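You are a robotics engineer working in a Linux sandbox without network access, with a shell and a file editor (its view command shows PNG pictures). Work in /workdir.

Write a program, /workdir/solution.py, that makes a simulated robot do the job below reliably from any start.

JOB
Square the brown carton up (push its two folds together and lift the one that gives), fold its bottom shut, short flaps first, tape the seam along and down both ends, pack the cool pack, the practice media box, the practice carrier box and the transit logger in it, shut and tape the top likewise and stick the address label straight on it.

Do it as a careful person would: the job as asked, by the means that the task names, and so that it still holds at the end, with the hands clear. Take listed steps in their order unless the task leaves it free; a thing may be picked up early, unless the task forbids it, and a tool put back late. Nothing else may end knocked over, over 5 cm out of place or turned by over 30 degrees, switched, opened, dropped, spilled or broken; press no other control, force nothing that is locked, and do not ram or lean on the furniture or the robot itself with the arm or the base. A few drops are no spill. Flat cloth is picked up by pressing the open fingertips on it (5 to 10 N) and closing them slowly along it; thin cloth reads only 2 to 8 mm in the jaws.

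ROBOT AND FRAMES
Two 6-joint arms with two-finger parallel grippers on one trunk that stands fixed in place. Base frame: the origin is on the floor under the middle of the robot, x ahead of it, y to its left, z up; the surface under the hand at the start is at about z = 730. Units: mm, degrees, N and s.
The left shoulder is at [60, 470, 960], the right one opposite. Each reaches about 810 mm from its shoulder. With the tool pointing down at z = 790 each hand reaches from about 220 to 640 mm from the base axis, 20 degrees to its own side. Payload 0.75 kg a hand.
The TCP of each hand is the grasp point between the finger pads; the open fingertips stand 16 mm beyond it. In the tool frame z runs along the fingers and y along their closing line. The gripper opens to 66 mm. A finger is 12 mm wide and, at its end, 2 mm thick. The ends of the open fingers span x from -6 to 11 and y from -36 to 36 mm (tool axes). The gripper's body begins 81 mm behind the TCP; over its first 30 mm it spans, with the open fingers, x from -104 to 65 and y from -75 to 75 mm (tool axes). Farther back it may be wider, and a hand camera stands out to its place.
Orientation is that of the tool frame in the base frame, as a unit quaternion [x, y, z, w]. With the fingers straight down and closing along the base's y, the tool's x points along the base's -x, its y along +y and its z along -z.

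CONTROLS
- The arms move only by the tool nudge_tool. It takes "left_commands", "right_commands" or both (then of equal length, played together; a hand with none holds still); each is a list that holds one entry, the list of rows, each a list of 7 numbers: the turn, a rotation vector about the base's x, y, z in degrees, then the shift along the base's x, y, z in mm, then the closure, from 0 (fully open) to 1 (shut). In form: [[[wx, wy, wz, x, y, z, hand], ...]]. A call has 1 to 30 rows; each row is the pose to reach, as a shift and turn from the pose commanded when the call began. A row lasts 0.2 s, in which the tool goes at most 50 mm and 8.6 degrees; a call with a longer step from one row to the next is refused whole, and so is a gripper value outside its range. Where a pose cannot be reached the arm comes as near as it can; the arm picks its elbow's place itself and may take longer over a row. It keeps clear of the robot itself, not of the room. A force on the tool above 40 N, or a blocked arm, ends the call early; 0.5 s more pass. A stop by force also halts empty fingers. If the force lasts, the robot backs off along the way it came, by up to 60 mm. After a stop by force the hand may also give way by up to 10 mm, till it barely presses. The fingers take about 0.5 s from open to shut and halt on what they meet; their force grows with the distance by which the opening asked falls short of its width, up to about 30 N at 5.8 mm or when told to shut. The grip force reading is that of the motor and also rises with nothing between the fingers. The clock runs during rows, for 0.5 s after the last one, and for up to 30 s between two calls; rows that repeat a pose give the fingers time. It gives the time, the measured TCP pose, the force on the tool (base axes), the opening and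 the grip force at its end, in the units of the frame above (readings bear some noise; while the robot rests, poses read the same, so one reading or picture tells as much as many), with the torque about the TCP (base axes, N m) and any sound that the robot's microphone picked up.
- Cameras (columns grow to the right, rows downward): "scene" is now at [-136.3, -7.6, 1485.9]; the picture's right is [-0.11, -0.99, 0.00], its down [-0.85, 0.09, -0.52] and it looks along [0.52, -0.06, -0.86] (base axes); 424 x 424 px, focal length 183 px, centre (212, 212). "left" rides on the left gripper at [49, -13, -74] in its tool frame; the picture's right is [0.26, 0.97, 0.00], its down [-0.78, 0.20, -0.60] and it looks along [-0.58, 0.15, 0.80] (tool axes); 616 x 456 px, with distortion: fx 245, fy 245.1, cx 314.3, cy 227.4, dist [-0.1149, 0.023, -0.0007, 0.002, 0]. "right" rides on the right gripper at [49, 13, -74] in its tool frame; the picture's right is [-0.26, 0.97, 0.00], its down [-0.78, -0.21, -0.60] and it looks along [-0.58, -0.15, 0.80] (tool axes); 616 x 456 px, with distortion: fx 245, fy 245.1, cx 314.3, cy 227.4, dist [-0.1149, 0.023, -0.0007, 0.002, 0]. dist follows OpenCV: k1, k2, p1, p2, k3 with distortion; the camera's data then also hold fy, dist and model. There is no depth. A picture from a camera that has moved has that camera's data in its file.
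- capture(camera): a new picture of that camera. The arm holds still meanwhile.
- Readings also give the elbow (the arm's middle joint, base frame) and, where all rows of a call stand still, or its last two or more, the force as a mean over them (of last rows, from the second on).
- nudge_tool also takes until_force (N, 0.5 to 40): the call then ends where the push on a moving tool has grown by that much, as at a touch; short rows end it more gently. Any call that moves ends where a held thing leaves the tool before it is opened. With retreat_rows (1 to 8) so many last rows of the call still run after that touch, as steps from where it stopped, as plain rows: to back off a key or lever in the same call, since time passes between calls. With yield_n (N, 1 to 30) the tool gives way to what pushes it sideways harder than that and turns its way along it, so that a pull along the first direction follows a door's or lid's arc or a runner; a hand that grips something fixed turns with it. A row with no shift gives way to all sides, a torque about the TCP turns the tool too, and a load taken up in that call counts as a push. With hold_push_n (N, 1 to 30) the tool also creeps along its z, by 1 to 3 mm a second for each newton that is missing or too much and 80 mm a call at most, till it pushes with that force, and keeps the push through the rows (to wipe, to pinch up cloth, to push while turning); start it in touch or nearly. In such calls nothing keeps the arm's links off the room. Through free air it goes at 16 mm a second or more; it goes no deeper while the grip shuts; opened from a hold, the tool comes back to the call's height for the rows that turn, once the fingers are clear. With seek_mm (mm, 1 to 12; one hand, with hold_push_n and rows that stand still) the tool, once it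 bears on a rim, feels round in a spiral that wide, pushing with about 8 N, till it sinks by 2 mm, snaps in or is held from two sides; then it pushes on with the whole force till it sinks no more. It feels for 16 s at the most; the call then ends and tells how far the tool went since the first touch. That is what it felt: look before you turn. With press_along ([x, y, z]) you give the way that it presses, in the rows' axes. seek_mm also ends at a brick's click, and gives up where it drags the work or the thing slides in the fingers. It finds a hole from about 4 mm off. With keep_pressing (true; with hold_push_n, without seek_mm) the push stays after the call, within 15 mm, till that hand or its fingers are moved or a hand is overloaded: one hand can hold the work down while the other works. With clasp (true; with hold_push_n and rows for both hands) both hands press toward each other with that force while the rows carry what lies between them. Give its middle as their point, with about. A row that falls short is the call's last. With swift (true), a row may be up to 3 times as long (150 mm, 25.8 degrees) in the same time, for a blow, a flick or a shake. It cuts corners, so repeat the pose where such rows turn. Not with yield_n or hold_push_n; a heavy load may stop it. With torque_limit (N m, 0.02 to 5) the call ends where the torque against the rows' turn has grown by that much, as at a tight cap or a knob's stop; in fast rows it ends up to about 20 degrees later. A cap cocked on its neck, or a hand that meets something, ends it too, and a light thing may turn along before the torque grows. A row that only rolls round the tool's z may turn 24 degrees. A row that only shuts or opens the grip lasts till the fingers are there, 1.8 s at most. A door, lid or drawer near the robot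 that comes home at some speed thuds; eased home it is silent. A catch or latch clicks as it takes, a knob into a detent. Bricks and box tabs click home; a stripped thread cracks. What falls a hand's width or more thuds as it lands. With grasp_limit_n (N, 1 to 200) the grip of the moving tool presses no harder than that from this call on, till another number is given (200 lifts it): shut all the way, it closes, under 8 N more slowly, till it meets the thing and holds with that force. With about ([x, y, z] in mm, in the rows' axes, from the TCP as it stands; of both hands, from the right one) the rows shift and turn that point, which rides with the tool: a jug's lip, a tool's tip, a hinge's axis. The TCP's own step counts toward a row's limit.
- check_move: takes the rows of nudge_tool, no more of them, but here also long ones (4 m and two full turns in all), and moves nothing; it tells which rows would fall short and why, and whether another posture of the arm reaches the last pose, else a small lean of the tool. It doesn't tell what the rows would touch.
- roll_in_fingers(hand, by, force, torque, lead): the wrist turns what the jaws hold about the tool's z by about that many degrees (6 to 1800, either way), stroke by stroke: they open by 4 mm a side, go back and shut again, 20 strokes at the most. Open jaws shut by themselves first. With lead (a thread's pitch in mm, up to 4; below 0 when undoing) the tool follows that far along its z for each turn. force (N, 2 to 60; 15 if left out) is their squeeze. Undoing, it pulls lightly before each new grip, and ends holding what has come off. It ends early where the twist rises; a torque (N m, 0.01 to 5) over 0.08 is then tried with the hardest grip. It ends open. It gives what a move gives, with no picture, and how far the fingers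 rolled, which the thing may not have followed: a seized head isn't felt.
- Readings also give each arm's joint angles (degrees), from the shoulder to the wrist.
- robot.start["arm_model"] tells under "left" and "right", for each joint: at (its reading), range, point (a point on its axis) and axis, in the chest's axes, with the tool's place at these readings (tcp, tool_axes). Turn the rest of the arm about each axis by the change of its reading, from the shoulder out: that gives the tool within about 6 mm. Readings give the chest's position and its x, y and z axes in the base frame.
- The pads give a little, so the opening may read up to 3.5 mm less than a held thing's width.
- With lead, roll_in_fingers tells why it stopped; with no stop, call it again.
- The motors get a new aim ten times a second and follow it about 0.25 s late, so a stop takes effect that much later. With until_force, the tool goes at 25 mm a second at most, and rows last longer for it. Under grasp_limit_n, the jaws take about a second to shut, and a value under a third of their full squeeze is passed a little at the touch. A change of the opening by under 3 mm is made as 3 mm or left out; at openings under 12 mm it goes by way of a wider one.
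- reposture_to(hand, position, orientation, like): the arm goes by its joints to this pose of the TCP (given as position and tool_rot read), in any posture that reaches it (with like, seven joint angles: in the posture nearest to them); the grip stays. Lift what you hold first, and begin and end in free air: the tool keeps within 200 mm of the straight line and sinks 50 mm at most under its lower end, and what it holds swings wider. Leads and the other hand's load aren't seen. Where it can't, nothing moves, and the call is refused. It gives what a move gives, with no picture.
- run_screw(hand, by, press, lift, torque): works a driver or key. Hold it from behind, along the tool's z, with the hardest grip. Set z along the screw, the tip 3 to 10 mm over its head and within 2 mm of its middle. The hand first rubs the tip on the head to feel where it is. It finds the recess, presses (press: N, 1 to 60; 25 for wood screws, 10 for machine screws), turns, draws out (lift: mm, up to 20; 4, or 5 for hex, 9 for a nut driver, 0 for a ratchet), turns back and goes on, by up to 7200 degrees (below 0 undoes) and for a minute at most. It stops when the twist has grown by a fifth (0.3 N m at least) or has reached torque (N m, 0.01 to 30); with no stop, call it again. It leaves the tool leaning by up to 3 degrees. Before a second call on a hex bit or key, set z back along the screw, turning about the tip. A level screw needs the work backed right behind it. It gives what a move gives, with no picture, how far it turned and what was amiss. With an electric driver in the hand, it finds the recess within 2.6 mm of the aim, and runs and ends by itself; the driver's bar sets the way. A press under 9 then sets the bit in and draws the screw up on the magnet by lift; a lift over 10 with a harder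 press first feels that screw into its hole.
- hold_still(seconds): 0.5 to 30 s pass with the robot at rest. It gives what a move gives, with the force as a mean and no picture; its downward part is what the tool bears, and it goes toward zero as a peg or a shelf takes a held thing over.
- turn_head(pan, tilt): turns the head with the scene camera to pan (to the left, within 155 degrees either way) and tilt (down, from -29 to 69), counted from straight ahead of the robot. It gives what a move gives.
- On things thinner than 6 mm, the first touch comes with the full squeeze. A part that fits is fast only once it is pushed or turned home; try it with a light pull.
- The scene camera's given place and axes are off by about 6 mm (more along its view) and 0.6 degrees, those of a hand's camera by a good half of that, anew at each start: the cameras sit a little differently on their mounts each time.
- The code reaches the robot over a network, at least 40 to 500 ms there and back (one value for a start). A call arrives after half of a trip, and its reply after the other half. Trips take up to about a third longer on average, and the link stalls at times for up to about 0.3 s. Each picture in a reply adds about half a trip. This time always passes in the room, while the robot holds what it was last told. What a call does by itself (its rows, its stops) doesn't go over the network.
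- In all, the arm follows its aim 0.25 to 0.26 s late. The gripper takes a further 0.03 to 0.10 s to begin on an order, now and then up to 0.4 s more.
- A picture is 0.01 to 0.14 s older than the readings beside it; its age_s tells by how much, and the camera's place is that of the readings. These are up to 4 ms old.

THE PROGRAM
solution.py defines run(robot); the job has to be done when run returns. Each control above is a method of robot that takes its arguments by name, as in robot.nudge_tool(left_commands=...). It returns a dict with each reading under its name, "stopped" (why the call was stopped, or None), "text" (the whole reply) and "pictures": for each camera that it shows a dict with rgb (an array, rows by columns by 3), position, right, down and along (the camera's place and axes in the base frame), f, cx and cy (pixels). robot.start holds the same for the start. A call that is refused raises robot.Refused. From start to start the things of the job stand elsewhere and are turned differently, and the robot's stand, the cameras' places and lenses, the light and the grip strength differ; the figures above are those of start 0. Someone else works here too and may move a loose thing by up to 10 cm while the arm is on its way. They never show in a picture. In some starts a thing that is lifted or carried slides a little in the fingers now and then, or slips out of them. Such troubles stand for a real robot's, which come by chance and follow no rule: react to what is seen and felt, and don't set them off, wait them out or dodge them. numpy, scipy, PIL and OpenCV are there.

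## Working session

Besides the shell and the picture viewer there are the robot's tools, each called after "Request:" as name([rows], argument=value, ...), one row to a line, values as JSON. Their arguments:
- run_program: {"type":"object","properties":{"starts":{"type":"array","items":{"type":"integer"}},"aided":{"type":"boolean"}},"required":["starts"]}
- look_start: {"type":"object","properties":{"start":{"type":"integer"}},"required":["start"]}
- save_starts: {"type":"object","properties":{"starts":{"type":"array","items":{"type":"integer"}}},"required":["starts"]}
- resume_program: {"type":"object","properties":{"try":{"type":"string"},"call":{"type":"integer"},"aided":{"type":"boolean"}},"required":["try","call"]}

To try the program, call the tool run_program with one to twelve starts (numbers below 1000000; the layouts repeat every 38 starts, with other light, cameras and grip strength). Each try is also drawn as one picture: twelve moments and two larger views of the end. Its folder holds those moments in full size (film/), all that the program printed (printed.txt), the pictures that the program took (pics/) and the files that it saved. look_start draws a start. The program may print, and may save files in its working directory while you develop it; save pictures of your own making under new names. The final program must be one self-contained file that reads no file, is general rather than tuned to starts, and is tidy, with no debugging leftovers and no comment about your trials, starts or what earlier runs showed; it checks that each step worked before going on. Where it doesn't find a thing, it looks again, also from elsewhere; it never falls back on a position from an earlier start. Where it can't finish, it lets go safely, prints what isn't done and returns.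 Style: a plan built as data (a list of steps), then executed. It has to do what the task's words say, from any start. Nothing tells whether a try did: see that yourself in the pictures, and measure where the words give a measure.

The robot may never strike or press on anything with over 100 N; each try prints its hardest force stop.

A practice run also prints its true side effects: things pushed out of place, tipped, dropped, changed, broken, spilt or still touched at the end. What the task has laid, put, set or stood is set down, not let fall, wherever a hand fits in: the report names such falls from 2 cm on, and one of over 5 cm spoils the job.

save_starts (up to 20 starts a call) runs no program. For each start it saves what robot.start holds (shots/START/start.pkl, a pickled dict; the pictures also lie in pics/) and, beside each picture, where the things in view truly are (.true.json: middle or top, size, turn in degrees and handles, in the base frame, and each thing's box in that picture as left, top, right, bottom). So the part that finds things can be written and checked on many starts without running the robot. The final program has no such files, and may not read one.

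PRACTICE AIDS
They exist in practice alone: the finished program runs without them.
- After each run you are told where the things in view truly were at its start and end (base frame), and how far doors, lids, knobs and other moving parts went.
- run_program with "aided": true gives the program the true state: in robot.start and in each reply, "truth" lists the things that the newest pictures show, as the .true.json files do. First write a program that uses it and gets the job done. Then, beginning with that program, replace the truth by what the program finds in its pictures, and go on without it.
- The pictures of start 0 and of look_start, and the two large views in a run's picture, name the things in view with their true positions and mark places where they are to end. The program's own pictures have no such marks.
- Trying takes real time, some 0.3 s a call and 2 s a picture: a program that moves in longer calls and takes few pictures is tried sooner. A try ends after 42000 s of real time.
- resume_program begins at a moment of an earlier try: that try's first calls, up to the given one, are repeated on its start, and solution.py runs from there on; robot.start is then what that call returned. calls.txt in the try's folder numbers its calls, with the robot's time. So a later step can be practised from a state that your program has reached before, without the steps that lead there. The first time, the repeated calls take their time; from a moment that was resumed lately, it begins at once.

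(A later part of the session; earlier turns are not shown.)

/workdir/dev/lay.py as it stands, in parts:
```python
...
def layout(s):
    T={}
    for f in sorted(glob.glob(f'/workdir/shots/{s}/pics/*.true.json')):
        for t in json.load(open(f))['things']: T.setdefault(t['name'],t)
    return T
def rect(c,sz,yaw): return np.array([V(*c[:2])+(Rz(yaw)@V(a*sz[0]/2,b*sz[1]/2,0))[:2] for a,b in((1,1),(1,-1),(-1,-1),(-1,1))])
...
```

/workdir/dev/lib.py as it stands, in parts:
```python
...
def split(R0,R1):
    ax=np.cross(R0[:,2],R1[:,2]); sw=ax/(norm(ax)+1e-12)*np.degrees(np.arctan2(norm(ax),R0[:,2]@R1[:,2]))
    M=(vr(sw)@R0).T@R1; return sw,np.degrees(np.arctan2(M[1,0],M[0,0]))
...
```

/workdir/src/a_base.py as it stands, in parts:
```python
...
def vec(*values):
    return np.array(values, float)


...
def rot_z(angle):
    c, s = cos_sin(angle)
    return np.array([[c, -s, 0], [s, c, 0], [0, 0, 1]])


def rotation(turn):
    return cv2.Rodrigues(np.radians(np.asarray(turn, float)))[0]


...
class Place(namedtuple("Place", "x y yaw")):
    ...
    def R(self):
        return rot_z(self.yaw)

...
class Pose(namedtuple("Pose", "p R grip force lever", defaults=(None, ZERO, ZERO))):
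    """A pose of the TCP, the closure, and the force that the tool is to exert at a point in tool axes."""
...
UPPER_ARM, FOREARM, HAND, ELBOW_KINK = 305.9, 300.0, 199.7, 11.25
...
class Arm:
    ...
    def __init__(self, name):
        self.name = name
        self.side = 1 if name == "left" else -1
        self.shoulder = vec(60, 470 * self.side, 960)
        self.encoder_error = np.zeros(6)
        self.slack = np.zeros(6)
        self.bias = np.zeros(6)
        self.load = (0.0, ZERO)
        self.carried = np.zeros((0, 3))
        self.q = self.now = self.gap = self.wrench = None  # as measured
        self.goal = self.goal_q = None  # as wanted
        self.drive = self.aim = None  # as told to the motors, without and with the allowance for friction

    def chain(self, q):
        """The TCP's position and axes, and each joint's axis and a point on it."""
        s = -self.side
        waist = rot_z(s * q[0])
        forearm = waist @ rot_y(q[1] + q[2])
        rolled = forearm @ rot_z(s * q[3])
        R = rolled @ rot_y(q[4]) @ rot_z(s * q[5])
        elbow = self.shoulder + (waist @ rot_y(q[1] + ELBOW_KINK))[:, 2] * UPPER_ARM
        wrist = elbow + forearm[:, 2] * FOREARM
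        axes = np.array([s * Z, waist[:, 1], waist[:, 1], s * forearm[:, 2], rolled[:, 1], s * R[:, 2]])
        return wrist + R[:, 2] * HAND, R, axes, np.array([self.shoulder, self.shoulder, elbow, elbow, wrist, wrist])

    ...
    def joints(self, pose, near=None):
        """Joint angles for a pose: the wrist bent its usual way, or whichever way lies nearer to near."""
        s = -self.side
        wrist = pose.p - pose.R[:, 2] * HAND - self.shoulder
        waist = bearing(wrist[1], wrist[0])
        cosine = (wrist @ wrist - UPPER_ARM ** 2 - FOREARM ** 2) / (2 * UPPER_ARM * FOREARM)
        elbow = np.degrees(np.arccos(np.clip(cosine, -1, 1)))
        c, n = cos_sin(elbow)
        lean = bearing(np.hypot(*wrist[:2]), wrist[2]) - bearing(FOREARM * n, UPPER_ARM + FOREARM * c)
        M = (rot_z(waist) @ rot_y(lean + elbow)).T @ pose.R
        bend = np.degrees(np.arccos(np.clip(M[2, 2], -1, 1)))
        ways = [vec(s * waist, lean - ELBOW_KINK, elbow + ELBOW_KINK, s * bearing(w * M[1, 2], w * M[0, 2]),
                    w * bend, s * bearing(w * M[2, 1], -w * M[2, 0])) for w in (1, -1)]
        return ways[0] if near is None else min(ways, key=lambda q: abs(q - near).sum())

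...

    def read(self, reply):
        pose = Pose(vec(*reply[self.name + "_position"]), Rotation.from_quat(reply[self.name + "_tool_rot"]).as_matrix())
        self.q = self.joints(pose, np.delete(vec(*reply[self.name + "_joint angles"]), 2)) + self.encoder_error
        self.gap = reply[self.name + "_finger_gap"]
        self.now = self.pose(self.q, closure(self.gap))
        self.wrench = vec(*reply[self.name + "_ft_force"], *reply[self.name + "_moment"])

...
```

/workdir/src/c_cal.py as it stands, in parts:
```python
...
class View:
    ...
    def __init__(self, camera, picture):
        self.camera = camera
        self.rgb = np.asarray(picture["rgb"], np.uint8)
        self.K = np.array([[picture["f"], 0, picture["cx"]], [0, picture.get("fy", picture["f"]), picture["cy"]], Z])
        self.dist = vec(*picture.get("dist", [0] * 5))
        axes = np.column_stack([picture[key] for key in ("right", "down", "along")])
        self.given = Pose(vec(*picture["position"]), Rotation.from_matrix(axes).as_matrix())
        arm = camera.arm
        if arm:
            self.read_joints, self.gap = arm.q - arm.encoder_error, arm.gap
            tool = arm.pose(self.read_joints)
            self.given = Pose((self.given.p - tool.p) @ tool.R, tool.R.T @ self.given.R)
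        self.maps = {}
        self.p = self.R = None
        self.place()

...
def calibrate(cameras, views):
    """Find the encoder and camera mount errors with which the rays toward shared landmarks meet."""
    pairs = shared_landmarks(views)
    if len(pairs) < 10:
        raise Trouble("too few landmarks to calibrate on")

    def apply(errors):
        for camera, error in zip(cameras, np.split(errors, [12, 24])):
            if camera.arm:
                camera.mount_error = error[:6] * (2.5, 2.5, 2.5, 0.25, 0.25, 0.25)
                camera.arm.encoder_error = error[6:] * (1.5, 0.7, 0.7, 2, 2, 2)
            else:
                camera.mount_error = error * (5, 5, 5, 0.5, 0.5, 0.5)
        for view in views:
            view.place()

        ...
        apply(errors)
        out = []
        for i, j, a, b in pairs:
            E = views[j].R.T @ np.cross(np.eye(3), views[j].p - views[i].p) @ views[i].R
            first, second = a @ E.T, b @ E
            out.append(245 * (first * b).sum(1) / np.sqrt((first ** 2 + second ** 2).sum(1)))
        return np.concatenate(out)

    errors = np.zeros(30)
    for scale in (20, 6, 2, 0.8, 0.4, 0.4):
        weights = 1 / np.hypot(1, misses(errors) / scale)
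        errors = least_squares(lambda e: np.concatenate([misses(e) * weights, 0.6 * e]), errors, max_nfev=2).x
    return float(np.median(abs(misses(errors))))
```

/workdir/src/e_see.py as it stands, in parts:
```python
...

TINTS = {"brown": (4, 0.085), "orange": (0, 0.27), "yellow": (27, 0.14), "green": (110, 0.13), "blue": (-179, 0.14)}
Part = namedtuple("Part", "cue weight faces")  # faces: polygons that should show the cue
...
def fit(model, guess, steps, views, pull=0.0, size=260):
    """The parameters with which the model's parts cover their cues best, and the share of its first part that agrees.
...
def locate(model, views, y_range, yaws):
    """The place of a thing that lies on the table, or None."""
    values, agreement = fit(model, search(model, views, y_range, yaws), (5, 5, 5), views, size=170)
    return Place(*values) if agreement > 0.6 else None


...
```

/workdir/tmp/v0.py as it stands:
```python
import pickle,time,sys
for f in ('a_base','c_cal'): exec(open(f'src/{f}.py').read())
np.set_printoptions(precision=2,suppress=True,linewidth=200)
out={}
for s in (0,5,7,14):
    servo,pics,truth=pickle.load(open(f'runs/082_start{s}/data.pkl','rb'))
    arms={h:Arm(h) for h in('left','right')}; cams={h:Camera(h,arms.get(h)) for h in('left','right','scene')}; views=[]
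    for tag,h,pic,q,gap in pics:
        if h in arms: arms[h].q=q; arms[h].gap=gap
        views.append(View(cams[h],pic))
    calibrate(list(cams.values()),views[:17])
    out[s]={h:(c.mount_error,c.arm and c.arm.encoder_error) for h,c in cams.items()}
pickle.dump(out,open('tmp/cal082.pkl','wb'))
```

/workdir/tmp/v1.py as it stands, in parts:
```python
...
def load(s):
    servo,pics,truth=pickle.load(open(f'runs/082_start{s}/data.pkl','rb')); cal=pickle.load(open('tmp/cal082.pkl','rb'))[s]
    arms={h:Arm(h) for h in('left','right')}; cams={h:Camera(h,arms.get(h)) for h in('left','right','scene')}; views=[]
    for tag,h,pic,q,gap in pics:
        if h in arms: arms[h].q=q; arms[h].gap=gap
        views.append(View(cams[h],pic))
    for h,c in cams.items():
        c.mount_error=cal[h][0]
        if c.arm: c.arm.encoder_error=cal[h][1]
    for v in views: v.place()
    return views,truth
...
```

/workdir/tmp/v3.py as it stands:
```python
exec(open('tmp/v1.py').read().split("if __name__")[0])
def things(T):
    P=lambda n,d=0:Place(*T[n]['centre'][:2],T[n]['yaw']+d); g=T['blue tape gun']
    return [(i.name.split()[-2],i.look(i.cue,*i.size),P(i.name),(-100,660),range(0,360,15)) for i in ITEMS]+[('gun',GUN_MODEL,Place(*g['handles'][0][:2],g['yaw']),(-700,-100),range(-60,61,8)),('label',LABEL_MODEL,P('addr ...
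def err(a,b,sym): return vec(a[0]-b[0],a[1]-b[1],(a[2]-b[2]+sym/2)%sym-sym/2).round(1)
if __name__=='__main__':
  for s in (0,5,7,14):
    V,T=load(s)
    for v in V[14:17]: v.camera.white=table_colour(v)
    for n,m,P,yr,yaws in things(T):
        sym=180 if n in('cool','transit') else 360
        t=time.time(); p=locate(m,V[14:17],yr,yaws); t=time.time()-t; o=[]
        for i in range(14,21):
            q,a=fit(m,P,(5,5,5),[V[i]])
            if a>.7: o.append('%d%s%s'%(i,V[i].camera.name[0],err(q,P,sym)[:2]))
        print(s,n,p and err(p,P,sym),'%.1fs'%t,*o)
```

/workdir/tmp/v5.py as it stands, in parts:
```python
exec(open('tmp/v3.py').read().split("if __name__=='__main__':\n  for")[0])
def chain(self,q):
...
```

```bash
cd /workdir && python3 - <<'E'
s=open('src/c_cal.py').read()
s=s.replace('''        self.K = np.array([[picture["f"], 0, picture["cx"]], [0, picture.get("fy", picture["f"]), picture["cy"]], Z])
''','''        self.K = np.diag([picture["f"], picture.get("fy", picture["f"]), 1.0])
        self.K[:2, 2] = picture["cx"] - 0.5, picture["cy"] - 0.5
''')
open('src/c_cal.py','w').write(s)
E
(OMP_NUM_THREADS=1 python3 tmp/v5.py 0 5 > tmp/o1.txt &  OMP_NUM_THREADS=1 python3 tmp/v5.py 7 14 > tmp/o2.txt; wait); cat tmp/o1.txt tmp/o2.txt | cut -c1-95
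```

```text
0 none 0.4399 [] []
0 base 0.4246 [ 0.45  1.54 -1.21 -0.16  0.01] [-2.81 -1.25 -0.76 -0.   -0.11]
0 len 0.4330 [ 0.25 -0.91] [-0.94 -0.78]
0 sag 0.4326 [-0.    0.04 -0.11 -0.03 -0.07  0.26] [-0.   -0.01 -0.09 -0.19 -0.08 -0.45]
0 gain 0.4332 [ 0.14 -0.02  0.01  0.02  0.1   0.03] [ 0.07 -0.04 -0.08  0.   -0.01 -0.04]
0 lens 0.4375 [-0.06  0.15  0.16] [-0.01  0.04  0.28]
0 play 0.4358 [ 0.    0.02 -0.    0.01 -0.   -0.02] [0.   0.01 0.01 0.04 0.03 0.03]
5 none 0.4710 [] []
5 base 0.4526 [-0.93  0.94  1.48  0.03 -0.2 ] [-1.94  2.13  0.71 -0.25 -0.07]
5 len 0.4674 [0.95 0.41] [-0.23  0.04]
5 sag 0.4610 [-0.   -0.06  0.19 -0.04 -0.09  0.07] [ 0.    0.15 -0.17  0.4  -0.07 -0.09]
5 gain 0.4535 [-0.03  0.18  0.1   0.03 -0.   -0.02] [-0.31  0.14 -0.03 -0.09 -0.03  0.04]
5 lens 0.4655 [-0.02 -0.15  0.18] [0.26 0.07 0.28]
5 play 0.4686 [-0.   -0.03  0.    0.01  0.02 -0.01] [ 0.   -0.03 -0.02 -0.04  0.02  0.02]
7 none 0.4675 [] []
7 base 0.4428 [ 2.27  2.31 -0.75 -0.13  0.02] [-0.69 -1.47 -1.27  0.11 -0.16]
7 len 0.4583 [-0.94 -0.78] [-1.64 -0.97]
7 sag 0.4613 [-0.   -0.03 -0.13 -0.09  0.17  0.26] [ 0.    0.01  0.13 -0.33 -0.09 -0.03]
7 gain 0.4519 [ 0.04 -0.23 -0.18  0.13 -0.11 -0.02] [ 0.09  0.06  0.01  0.08  0.05 -0.15]
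7 lens 0.4631 [0.01 0.22 0.05] [-0.07 -0.1   0.45]
7 play 0.4642 [-0.    0.02 -0.01  0.    0.04 -0.02] [ 0.   -0.01  0.02  0.   -0.   -0.03]
14 none 0.5012 [] []
14 base 0.4444 [-2.68  1.04  1.29 -0.04  0.31] [-0.14  0.73  0.44 -0.   -0.31]
14 len 0.4993 [0.23 0.45] [-0.25  0.59]
14 sag 0.4639 [-0.   -0.07  0.32  0.23  0.1   0.07] [-0.   -0.03 -0.11 -0.53 -0.5  -0.75]
14 gain 0.4770 [ 0.14  0.14  0.1  -0.2   0.06  0.14] [ 0.11 -0.02  0.12  0.04 -0.06 -0.06]
14 lens 0.4805 [-0.5   0.5  -0.61] [-0.09  0.1   0.46]
14 play 0.4714 [-0.    0.02  0.02 -0.08  0.09  0.01] [0.   0.02 0.   0.08 0.08 0.02]
```

```bash
cd /workdir && python3 - <<'E'
def sub(f,*pairs):
    s=open(f).read()
    for a,b in zip(pairs[::2],pairs[1::2]):
        assert s.count(a)==1,(f,a,s.count(a)); s=s.replace(a,b)
    open(f,'w').write(s)
open('dev/ed.py','w').write('''def sub(f,*pairs):
    f='/workdir/'+f; s=open(f).read()
    for a,b in zip(pairs[::2],pairs[1::2]):
        assert s.count(a)==1,(f,a,s.count(a)); s=s.replace(a,b)
    open(f,'w').write(s)
def between(f,a,b,new):
    f='/workdir/'+f; s=open(f).read(); assert s.count(a)==1,(a,s.count(a)); i=s.index(a); j=s.index(b,i+1) if b else len(s)
    open(f,'w').write(s[:i]+new+s[j:])
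''')
sub('src/a_base.py','''        self.shoulder = vec(60, 470 * self.side, 960)
''','''        self.shoulder = self.given_shoulder = vec(60, 470 * self.side, 960)
        self.tilt = np.eye(3)
''','waist = rot_z(s * q[0])','waist = self.tilt @ rot_z(s * q[0])',
'wrist = pose.p - pose.R[:, 2] * HAND - self.shoulder','wrist = (pose.p - pose.R[:, 2] * HAND - self.shoulder) @ self.tilt',
'M = (rot_z(waist) @','M = (self.tilt @ rot_z(waist) @',
'''    def read(self, reply):
        pose = Pose(vec(*reply[self.name + "_position"]), Rotation.from_quat(reply[self.name + "_tool_rot"]).as_matrix())
''','''    def mounted(self, p, R):
        """A pose as the robot gives it, moved along with the error of the arm's mount."""
        return Pose(self.shoulder + self.tilt @ (p - self.given_shoulder), self.tilt @ R)

    def read(self, reply):
        pose = self.mounted(reply[self.name + "_position"], Rotation.from_quat(reply[self.name + "_tool_rot"]).as_matrix())
''')
sub('src/c_cal.py','''            tool = arm.pose(self.read_joints)
            self.given = Pose((self.given.p - tool.p) @ tool.R, tool.R.T @ self.given.R)
''','''            tool, given = arm.pose(self.read_joints), arm.mounted(self.given.p, self.given.R)
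            self.given = Pose((given.p - tool.p) @ tool.R, tool.R.T @ given.R)
''','np.split(errors, [12, 24])','np.split(errors, [17, 34])',
'''                camera.arm.encoder_error = error[6:] * (1.5, 0.7, 0.7, 2, 2, 2)
''','''                camera.arm.encoder_error = error[6:12] * (1.5, 0.5, 0.5, 2, 2, 2)
                camera.arm.shoulder = camera.arm.given_shoulder + error[12:15] * 2
                camera.arm.tilt = rotation(vec(*error[15:], 0) * 0.25)
''','np.zeros(30)','np.zeros(40)','"""Find the encoder and camera mount errors with which','"""Find the errors of the encoders and of the mounts with which')
sub('src/e_see.py','agreement > 0.6','agreement > 0.0','"orange": (0, 0.27)','"orange": (0, 0.23)')
sub('tmp/v0.py','c.arm and c.arm.encoder_error','c.arm and (c.arm.encoder_error,c.arm.shoulder,c.arm.tilt)')
sub('tmp/v1.py','c.arm.encoder_error=cal','c.arm.encoder_error,c.arm.shoulder,c.arm.tilt=cal')
sub('tmp/v3.py',"if a>.7: o.append('%d%s%s'%(i,V[i].camera.name[0],err(q,P,sym)[:2]))","if a>.3: o.append('%d%s%s%d'%(i,V[i].camera.name[0],err(q,P,sym)[:2].round().astype(int),a*10))",
"print(s,n,","q,a=fit(lambda x,y,yaw,z:[p._replace(faces=p.faces+Z*z) for p in m(x,y,yaw)],(*P,0),(4,4,3,3),V[:17]); print(s,n,'dz %.1f'%q[3],")
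E
python3 tmp/v0.py; python3 tmp/v3.py
```

```text
0 cool dz -3.2 [-0.5  2.   1. ] 0.1s 14s[-1  2]8 15l[-1  4]9 17l[0 5]8 19l[ 4 -6]9
0 media dz -0.8 [-6.   4.3  0.3] 0.2s 15l[-3  1]6 17l[-2  1]7
0 carrier dz 1.5 [-7.5 -1.  -0.2] 0.2s 15l[-6  0]6 17l[-8  0]7 19l[-5  1]7
0 transit dz 1.5 [-1.3  3.9  0.2] 0.1s 14s[-2  4]8 15l[-1  5]8 17l[-8  0]6 19l[-2  5]9
0 gun dz -1.5 [10.9  2.6  0.2] 0.1s 14s[12  2]6 16r[11  2]9 18r[10  2]9
0 label dz 0.2 [9.6 1.8 0.4] 0.2s 16r[9 2]8 18r[16  8]3 20r[9 2]8
0 flat dz 1.9 [4.7 6.5 0.4] 0.2s 14s[3 2]9 15l[4 2]9 16r[4 8]9 17l[2 1]9 18r[8 6]9
5 cool dz -1.3 [-1.2  0.1 -0.1] 0.1s 14s[-2 -1]9 15l[-1  1]9 17l[1 2]9 19l[0 2]8
5 media dz -2.2 [ 0.1 -2.  -2.9] 0.2s 15l[0 0]7 17l[-2  0]7
5 carrier dz 0.8 [ 202.3 -487.5  142. ] 0.2s 15l[-3 -1]7 17l[-5  1]6 19l[-2  0]7
5 transit dz -0.3 [-1.8 -0.4 -0.2] 0.1s 14s[-4 -2]8 15l[-2 -1]8 19l[-2  0]9
5 gun dz -3.2 [ 1.2 -2.4 -0.8] 0.1s 14s[ 1 -1]7 16r[ 1 -3]9 18r[-1 -2]9
5 label dz -1.5 [-2.5 -2.   0.1] 0.1s 14s[-5  1]3 16r[-2 -1]9 18r[-2  2]9 20r[-1 -1]9
5 flat dz -1.5 [-2.3  0.   0.8] 0.1s 14s[-3 -2]9 15l[-2 -1]9 16r[2 1]9 17l[-5 -3]9 18r[4 2]9 19l[-2 -2]9
7 cool dz -3.0 [ 3.2 -0.8 -0.2] 0.1s 14s[ 6 -1]8 15l[ 2 -1]8 17l[3 1]9 19l[ 3 -6]9
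7 media dz -0.2 [ 1.8 -4.  -2.5] 0.2s 15l[ 1 -3]5 17l[ 3 -2]7
7 carrier dz -1.5 [ -7.4  12.2 177.5] 0.2s 19l[-2 -2]6
7 transit dz -0.8 [ 2.7 -1.9 -0.2] 0.1s 14s[ 3 -3]7 15l[ 2 -2]8 17l[ 2 -1]8 19l[6 0]9
7 gun dz -2.0 [ 4.3 -0.9 -0.5] 0.1s 14s[8 1]6 15l[ 8 -1]4 16r[ 4 -1]9 18r[ 2 -2]9 20r[ 4 -2]9
7 label dz -1.5 [ 1.1 -0.9  0.3] 0.1s 16r[ 1 -1]8 18r[0 0]7 20r[ 0 -1]8
7 flat dz 0.0 [ 3.4 -2.2 -0.4] 0.2s 14s[ 4 -3]9 15l[ 4 -5]9 16r[1 1]9 17l[ 5 -4]9 18r[0 0]9 19l[ 5 -4]9
14 cool dz 1.7 [ 4.8 -4.  -2. ] 0.1s 14s[ 7 -2]9 15l[ 5 -3]9 17l[ 5 -4]9
14 media dz 1.5 [ 8.8 -5.5 -0.2] 0.3s 15l[ 7 -8]6 17l[ 6 -5]8
14 carrier dz 4.5 [ -4.   -5.8 179. ] 0.2s 15l[ 6 -2]4 19l[ 5 -6]7
14 transit dz 1.9 [ 5.  -4.4  0.3] 0.1s 14s[ 6 -1]8 15l[ 4 -5]8 19l[ 3 -4]8
14 gun dz 0.4 [ 4.3 -1.4 -1.1] 0.2s 14s[ 6 -2]8 16r[ 5 -2]9 18r[ 4 -3]9
14 label dz 0.0 [-1.4 -3.6 -1.6] 0.1s 16r[-1 -2]8 20r[-2 -3]8
14 flat dz 3.0 [ 4.1 -9.8 -0.5] 0.2s 14s[ 5 -6]9 15l[  3 -11]9 16r[1 0]9 18r[0 0]9 19l[  5 -13]9
```

```bash
cd /workdir
ls runs/071_start3 runs/024_start3; cat runs/024_start3/printed.txt | cut -c1-170; grep -v "^\[" runs/019_start3/printed.txt | head -8 | cut -c1-170; for r in 067 070 071; do cut -c1-200 runs/${r}_start3/printed.txt; done; cd dev; python3 - <<'E'
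from lay import *
for s in range(20):
    T=layout(s); l=T.get('carton leaflet'); print(l and rect(l['centre'],l['size'],l['yaw'])[[1,2]].round().astype(int).tolist(),end='')
print({(n,tuple(t['size'])) for s in range(20) for n,t in layout(s).items() if 'size' in t})
E
```

```text
runs/024_start3:
calls.txt
film.png
printed.txt
solution.py

runs/071_start3:
calls.txt
film
film.png
pics
printed.txt
solution.py
rel 85.7  [393.0, -12.0, 732.0] -96.0 0 [417.1 289.7 926.1] [ 383.9 -226.4  936.1] [ 0. -1. -5.] [ 5.  3. -1.] 
wait 85.7  [393.0, -12.0, 732.0] -96.0 0 [417.1 289.7 926.1] [ 383.9 -226.4  936.1] [ 0. -1. -5.] [ 5.  3. -1.] 
Traceback (most recent call last):
  File "solution.py", line 203, in run
    stand(b)
    ~~~~~^^^
  File "solution.py", line 191, in stand
    c,Q=where(b); O=c+Z*808.5
        ~~~~~^^^
  File "solution.py", line 145, in where
    b.cap(); t=b.truth['brown carton inside']; Q=Rz(t['yaw']+90); return V(*t['top'][:2],0)+Q@V(45,0,0),Q
               ~~~~~~~^^^^^^^^^^^^^^^^^^^^^^^
KeyError: 'brown carton inside'
25 [ -3.3 128.3 730.3] [  -0.1 -258.3  749.9] 2.0  [417.0, -1.0, 737.0] -89.0 3 
45 [ -3.4 128.3 730.3] [   1.7 -256.3  771. ] 2.0  [418.0, -1.0, 743.0] -88.0 6 
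70 [ -3.4 128.2 730.3] [   2.8 -252.2  796.3] 2.0  [418.0, 0.0, 751.0] -88.0 10 
STOP stopped in row 11 (right hand): the arm was blocked (hand on something outside); the comma
75 2.0  [431.0, 9.0, 768.0] -84.0 18 [421.3 119.6 730.7] [ 451.3 -250.4  852.6] [-2.  2.  5.] [ 5.  1. -0.] stopped in row 11 (right hand): the arm 
rel 2.0  [428.0, 13.0, 732.0] -91.0 0 [431.2 130.9 730.5] [ 416.4 -297.7  867.2] [-1.  5.  5.] [ 2.  1. -4.] 
STOP stopped in row 1 (right hand): the force on the tool passed its limit at 44 N (the reading
pre 2.0  [421.0, 5.0, 732.0] -87.0 0 [420.9 119.7 730.8] [ 430.3 -260.6  753.3] [ 1. -2. -0.] [-1.  3. 16.] 
over O=[357.  -99.5 856.2] yaw=17.3 u=[  0.   -0.  -57.3] roll=-0 th=87.4 bb=45 lb=87 rb=96 bt=1 
     [-101   45   60] [-35  28  60] [ 40 -52  48] [ 16 -85  -6] [-4.  8. -2.] [-2.  0. 19.]
level O=[364.  -97.7 856.2] yaw=14.1 u=[  0.   -0.  -57.3] roll=-0 th=90.8 bb=48 fb=32 lb=87 rb=96 bt=2 
     [-47  39  51] [20 26 51] [ 35 -50  49] [ 15 -84  -6] [-11.   3.   6.] [ 2.  3. 16.]
more O=[366.2 -97.  856.2] yaw=13.3 u=[  0.   -0.1 -57.3] roll=-0 th=91.7 bb=51 fb=55 lb=88 rb=97 bt=3 
     [-29  40  34] [38 25 34] [ 32 -49  48] [ 14 -84  -7] [-6. -0. 11.] [ 0.  2. 16.]
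loose O=[ 361.7 -117.2  866.2] yaw=8.2 u=[  1.   -5.5 -57. ] roll=-6 th=92.4 bb=50 fb=64 lb=88 rb=89 
     [-21  56  32] [46 47 33] [ 29 -40  71] [ 13 -77  16] [-2. -3.  8.] [ 7. 13. -8.]
start O=[356.5 -99.2 856.3] yaw=17.0 u=[  0.    0.  -57.3] roll=0 th=87.4 bb=44 lb=109 rb=96 
     [-106   99  -13] [-40  81 -12] [ 42 -53  48] [ 17 -85  -6] [ 3. -2. 12.] [ 2.  1. 20.]
[[-90.6  36.8  21.1]
 [ 37.8  47.2  79.7]
 [ 19.3  80.1 -56.7]]
F0 O=[ 355.5 -100.   856.2] yaw=16.9 u=[  0.    0.  -57.3] roll=0 th=87.4 bb=44 lb=109 rb=96 
     [-107   99  -13] [-41  81 -12] [ 38 -51  50] [ 16 -84  -5] [ 0.  2. 13.] [ 6.  4. -1.]
z5 O=[ 352.6 -101.2  856.4] yaw=16.5 u=[  0.1  -0.  -57.3] roll=-0 th=87.6 bb=43 lb=109 rb=88 ft=2 
     [-106   99  -13] [-41  82 -12] [ 37 -50  54] [ 16 -85  -1] [ 0.  0. 12.] [ 2.  4. -7.]
z15 O=[ 352.3 -102.5  859.3] yaw=16.1 u=[  0.6  -1.2 -57.3] roll=-1 th=87.6 bb=43 lb=110 rb=88 ft=1 
     [-107   99  -13] [-41  82 -12] [ 37 -48  58] [ 16 -83   4] [-2.  1. 13.] [  2.   3. -10.]
30 O=[ 353.  -103.4  866.1] yaw=14.1 u=[  1.2  -5.4 -57. ] roll=-6 th=87.4 bb=27 lb=114 rb=88 
     [-106   97  -15] [-40  83 -13] [ 60 -55  63] [ 17 -80  16] [ 1.  2. 11.] [-9. -2. -2.]
0 O=[ 353.  -103.5  866.1] yaw=14.1 u=[  1.1  -5.4 -57. ] roll=-5 th=87.5 bb=22 lb=114 rb=88 
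     [-106   97  -15] [-40  83 -14] [ 90 -79  19] [ 22 -82  19] [ 0.  0. 10.] [-6. -1.  1.]
0 O=[ 353.  -103.6  866.1] yaw=14.1 u=[  1.1  -5.4 -57. ] roll=-6 th=87.5 bb=22 lb=114 rb=88 
     [-106   97  -15] [-40  83 -14] [ 90 -79  38] [ 22 -82  40] [ 1.  1. 11.] [ 2.  0. -4.]
40 O=[365.6 -96.8 856.2] yaw=9.5 u=[  0.1  -0.1 -57.3] roll=-0 th=92.4 bb=50 fb=57 lb=88 rb=94 
     [-27  39  32] [40 28 32] [ 45 -51  47] [ 14 -83  -4] [-4. -1. 10.] [-1.  1.  2.]
z16 O=[ 364.1 -100.5  860.1] yaw=7.9 u=[  0.5  -2.  -57.3] roll=-2 th=92.4 bb=52 fb=60 lb=88 rb=88 
     [-25  42  32] [42 32 32] [ 47 -48  55] [ 14 -81   5] [-4. -1. 11.] [  3.   7. -10.]
20 O=[368.5 -94.2 856.2] yaw=7.0 u=[  0.   -0.1 -57.3] roll=-0 th=92.3 bb=50 fb=61 lb=88 rb=94 bt=2 
     [-24  39  30] [44 31 30] [ 65 -65  38] [ 15 -88  -2] [-1. -1.  8.] [-5. -4.  5.]
z16 O=[368.6 -94.2 856.3] yaw=7.0 u=[  0.    0.  -57.3] roll=0 th=92.3 bb=50 fb=61 lb=88 rb=88 
     [-23  39  30] [44 31 30] [ 66 -69  50] [ 16 -93  11] [-2. -1. 10.] [ 0.  1. -4.]
out O=[368.6 -94.2 856.2] yaw=7.0 u=[  0.1   0.1 -57.3] roll=0 th=92.3 bb=50 fb=61 lb=88 rb=88 bt=2 
     [-23  39  30] [44 31 30] [  73 -126   87] [  23 -150   47] [-2. -0.  9.] [ 1. -0. -5.]
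NoneNoneNoneNoneNoneNoneNoneNoneNoneNoneNoneNoneNoneNoneNoneNoneNoneNoneNoneNone{('blue tape gun', (307.0, 125.0, 58.0)), ('address label', (76.0, 114.0, 0.0)), ('practice media box', (90.0, 54.0, 38.0)), ('practice carrier box', (100.0, 40.0, 26.0)), ('transit logger', (68.0, 40.0, 18.0)), ('brown carton inside', (208.0, 138.0)), ('cool pack', (100.0, 54.0, 24.0)), ('brown carton', (220.0, 101.0, 4.0))}
```

```bash
cd /workdir && sed -n '/^def run/,$p' runs/071_start3/solution.py; for r in 020 021; do grep -E "^(25|45|70) " runs/${r}_start3/printed.txt | head -6| cut -c1-120; done; head -12 runs/021_start3/printed.txt | cut -c1-150; grep -h -E "^(down|20|40|57) " -A1 runs/064_start3/printed.txt runs/063_start3/printed.txt | head -9| cut -c1-150; cut -c1-130 runs/077_start3/printed.txt | grep -v "^   "; cut -c1-190 runs/081_start3/printed.txt | tail -18
```

```text
def run(robot):
    b=Bot(robot); H=903; O=V(354.5,-100.2,H+3.75); Q=Rz(17)
    def Rr(psi,x=25,y=-86,z=-8,F=0,tau=22,Fx=0):
        R0=Q@Ry(-tau)@Rx(52)@Rz(-90)@DOWN; T=rot(R0[:,2],-psi)
        return push('right',O+Q@V(x,y,z)+T@Q@Ry(-tau)@X*34,T@R0,Q@V(Fx,0,-F),0)
    def chk(tag):
        O,Q,th=rep(b,tag); z=O[2]; O[2]=H+3.75; print('    ',*[(Q.T@(tz(b,h)+b.R[h][:,1]*s*34-O)).round().astype(int) for h in HANDS for s in (1,-1)],b.f['left'].round(),b.f['right'].round())
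    b.cp['right'],b.cR['right'],_=Rr(57,F=13,Fx=-57/25)
    for psi in (40,20,0):
        b.go(right=Rr(psi,F=2,x=18),w=4); chk(psi)
        b.go(right=Rr(psi,z=16,x=18,y=-92),v=6); chk('z16')
        if b.f['right'][2]>-6: break
    b.go(right=Rr(psi,z=50,x=14,y=-150),v=6); chk('out')
25 [ -3.2 127.8 730. ] [   2.8 -258.   750.4] 9.8  [424.0, -2.0, 732.0] -90.0 0 
45 [ -3.2 127.8 730. ] [   3.9 -252.6  772.6] 19.0  [425.0, -2.0, 732.0] -90.0 0 
70 [ -3.2 127.6 730.1] [   4.6 -239.5  802.2] 31.6  [425.0, -3.0, 732.0] -90.0 0 
STOP stopped in row 10 (right hand): the force on the tool passed its limit at 40 N (the readin
729.4301093204942 [ -3.3 126.8 729.9] [  -1.9 -277.9  730.3]
[  -1.  -260.7  729.9]
25 [ -3.2 127.8 730. ] [   2.8 -258.   750.4] 9.8  [424.0, -2.0, 732.0] -90.0 0 
45 [ -3.2 127.8 730. ] [   3.9 -252.6  772.6] 19.0  [425.0, -2.0, 732.0] -90.0 0 
70 [ -3.2 127.6 730.1] [   4.6 -239.5  802.2] 31.6  [425.0, -3.0, 732.0] -90.0 0 
75 76.9  [426.0, -5.0, 733.0] -90.0 1 [416.6 112.5 730.1] [ 427.9 -167.2  868.3] [-6.  6. 12.] [-4. -8.  4.] 
rel 25.6  [424.0, -4.0, 732.0] -90.0 0 [416.7 112.5 730.2] [ 418.9 -300.9  862.3] [-7.  7. 14.] [-0.  0. -4.] 
pre 25.6  [424.0, -4.0, 732.0] -90.0 0 [416.6 112.4 730.2] [ 422.9 -270.5  796.7] [-6.  7. 12.] [ 3.  0. -4.] 
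76 62.1  [428.0, -5.0, 742.0] -88.0 5 [416.7 112.5 730.2] [ 433.7 -138.7  868.1] [-6.  6. 11.] [-2. -8. -1.] 
hold 68.7  [429.0, -5.0, 735.0] -88.0 1 [416.7 112.5 730.1] [ 436.4 -134.7  859.4] [-5.  5. 11.] [ -1. -10.   7.] 
STOP stopped in row 5 (right hand): the held thing left the tool; the commanded pose is now the
start O=[357.3 -97.  856.2] yaw=14.3 u=[  0.    0.1 -57.3] roll=0 th=92.0 bb=90 fb=90 lb=90 rb=90 
{'name': 'blue tape gun', 'centre': [449.0, -386.0, 759.0], 'size': [307.0, 125.0, 58.0], 'yaw': 8.0, 'tilt': 0, 'foot_top_z': [73
grip roller [ 590.5 -417.9  758.7] slip [1.4 2.2 0.1] f [-5. -0.  2.] m [-0.19, -0.29, -0.05] gap 21.8  []
lift roller [ 582.7 -415.4  820.5] slip [ 1.7  3.4 -1.8] f [  1.   0. -10.] m [-0.17, 0.08, 0.06] gap 21.6  []
air roller [   5. -186.   32.] hd 5 f [ 7.  2. -5.] [-2. -4. -8.] [-0.  1. -0.] 
pre roller [  -0. -141.  -55.] hd 3 f [ 1. -1. -2.] [-2. -3. -8.] [-0.  2. -0.] 
press roller [  -5. -113.  -55.] hd 3 f [-4. -9. -4.] [ 0.  9. -9.] [-0.  2.  3.] 
SOUND rip
mid roller [  -5. -111.  -34.] hd 3 f [  2.  -4. -11.] [ 1. 12. -8.] [-0.  2.  4.] 
SOUND rip, rip
up roller [  -6. -109.  -11.] hd 3 f [  2.  -2. -10.] [ 1. 14. -9.] [-0.  2.  5.] 
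over roller [   2. -102.   22.] hd 2 f [ 2.  2. -8.] [  0.  -1. -10.] [-0.  3.  1.] 
SOUND rip
down roller [ -2. -92.  16.] hd 4 f [ 1. -2.  2.] [-0. -3. -8.] [-0.  2.  0.] 
SOUND rip, rip, rip
half roller [ -0. -23.  16.] hd -5 f [-2. -5.  5.] [-0. -2. -7.] [-0.  2.  0.] 
SOUND rip
lift O=[355.  -96.1 856.2] yaw=14.6 u=[ -0.1   0.  -57.3] roll=0 th=91.9 bb=90 fb=90 lb=90 rb=90 
[58.2 82.   0.6]
hold O=[355.2 -96.  856.2] yaw=14.6 u=[  0.    0.1 -57.3] roll=0 th=91.9 bb=90 fb=90 lb=90 rb=90 [393.4  -3.2 909.1] [ 378.7 -134.
SOUND rip, rip, rip
SOUND rip, rip
end roller [  2. 108.  14.] hd -31 f [-1. -9.  2.] [-1. -1. -2.] [-0.  2.  1.] 
round roller [ -9. 138.   2.] hd -49 f [ -3. -15.  -4.] [-2. -1.  0.] [-0.  2.  0.] 
SOUND rip, snap
wall roller [ 10. 110. -13.] hd -51 f [ 6. 23. -5.] [ -7. -27.   2.] [-0.  1. -8.] 
low roller [  8. 110. -51.] hd -50 f [-3. -3.  1.] [ -7. -27.  -1.] [-0.  2. -8.] 
-41 roller [  3. 113. -60.] hd -44 f [ 4. 20. -4.] [ -7. -29.  -5.] [-1.  3. -8.] 
-34 roller [  2. 119. -58.] hd -37 f [ 2. 20. -3.] [ -8. -30.  -5.] [-1.  3. -9.] 
-27 roller [  2. 120. -53.] hd -30 f [ 3. 18.  1.] [ -8. -31.  -3.] [-0.  3. -9.] 
away roller [   2. -191.   65.] hd 5 f [ 7.  3. -2.] 
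LIMIT left -9.481797323371694 [74.6 79.5 11.2  0.4 77.6 -5.8]
TEXT ['left hand out of reach, approached as far as the arm can: row 1 (row 1: the arm is stretched; short by 38.0 mm and 2.0 degrees)']
LIMIT left -9.571444277443675 [74.6 79.6 11.2  0.4 77.9 -5.8]
TEXT ['left hand out of reach, approached as far as the arm can: row 1 (row 1: the arm is stretched; short by 38.0 mm and 2.0 degrees)']
(array([ 63. , 150.1, 166.8]), 118.0, 10)
LIMIT left -8.0 [ 69.   75.7  11.2   3.5  73.3 -10.1]
LIMIT left -10.738096330808972 [74.5 80.7 11.2  0.4 75.1 -6.6]
TEXT ['left hand out of reach, approached as far as the arm can: row 1 (row 1: the arm is stretched; short by 25.0 mm and 1.0 degrees)']
LIMIT left -8.0 [ 69.   76.6  11.2   3.5  72.4 -10.2]
STOP stopped in row 3 (left hand): the held thing left the tool; the commanded pose is now the 
low t=566 l p=[ 373.9 -134.5  886.7] e=[0. 0. 0.] er=[0. 0. 0.] f=[ 2.2 -5.6  1.4] gap=13.0 q=[ 60  62  24   8  70 -17] stopped in row 3 (left hand): the held thing left the tool; the comman
LIMIT left -8.0 [ 69.   76.6  11.2   3.5  72.4 -10.2]
TEXT ['left hand out of reach, approached as far as the arm can: row 1 (row 1: joint 2 at its end (1 is at the shoulder); short by 35.0 mm and 1.0 degrees)']
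LIMIT left -8.0 [ 29.   -7.2 108.2  16.5  66.6 -54.7]
TEXT ['left hand out of reach, approached as far as the arm can: row 1 (row 1: the arm is stretched; short by 20.0 mm and 0.0 degrees)']
   O=[ 341.7 -277.5  782.2] yaw=11.3 u=[-0.   0.1 57.3] roll=-0 th=91.9 fb=90 rb=89 bt=-10 ft=-24 
(array([141.2, 143.6, -32.2]), -166.0, 90)
TEXT ['left hand out of reach, approached as far as the arm can: row 1 (row 1: the arm is stretched; short by 10.0 mm and 5.0 degrees)']
```

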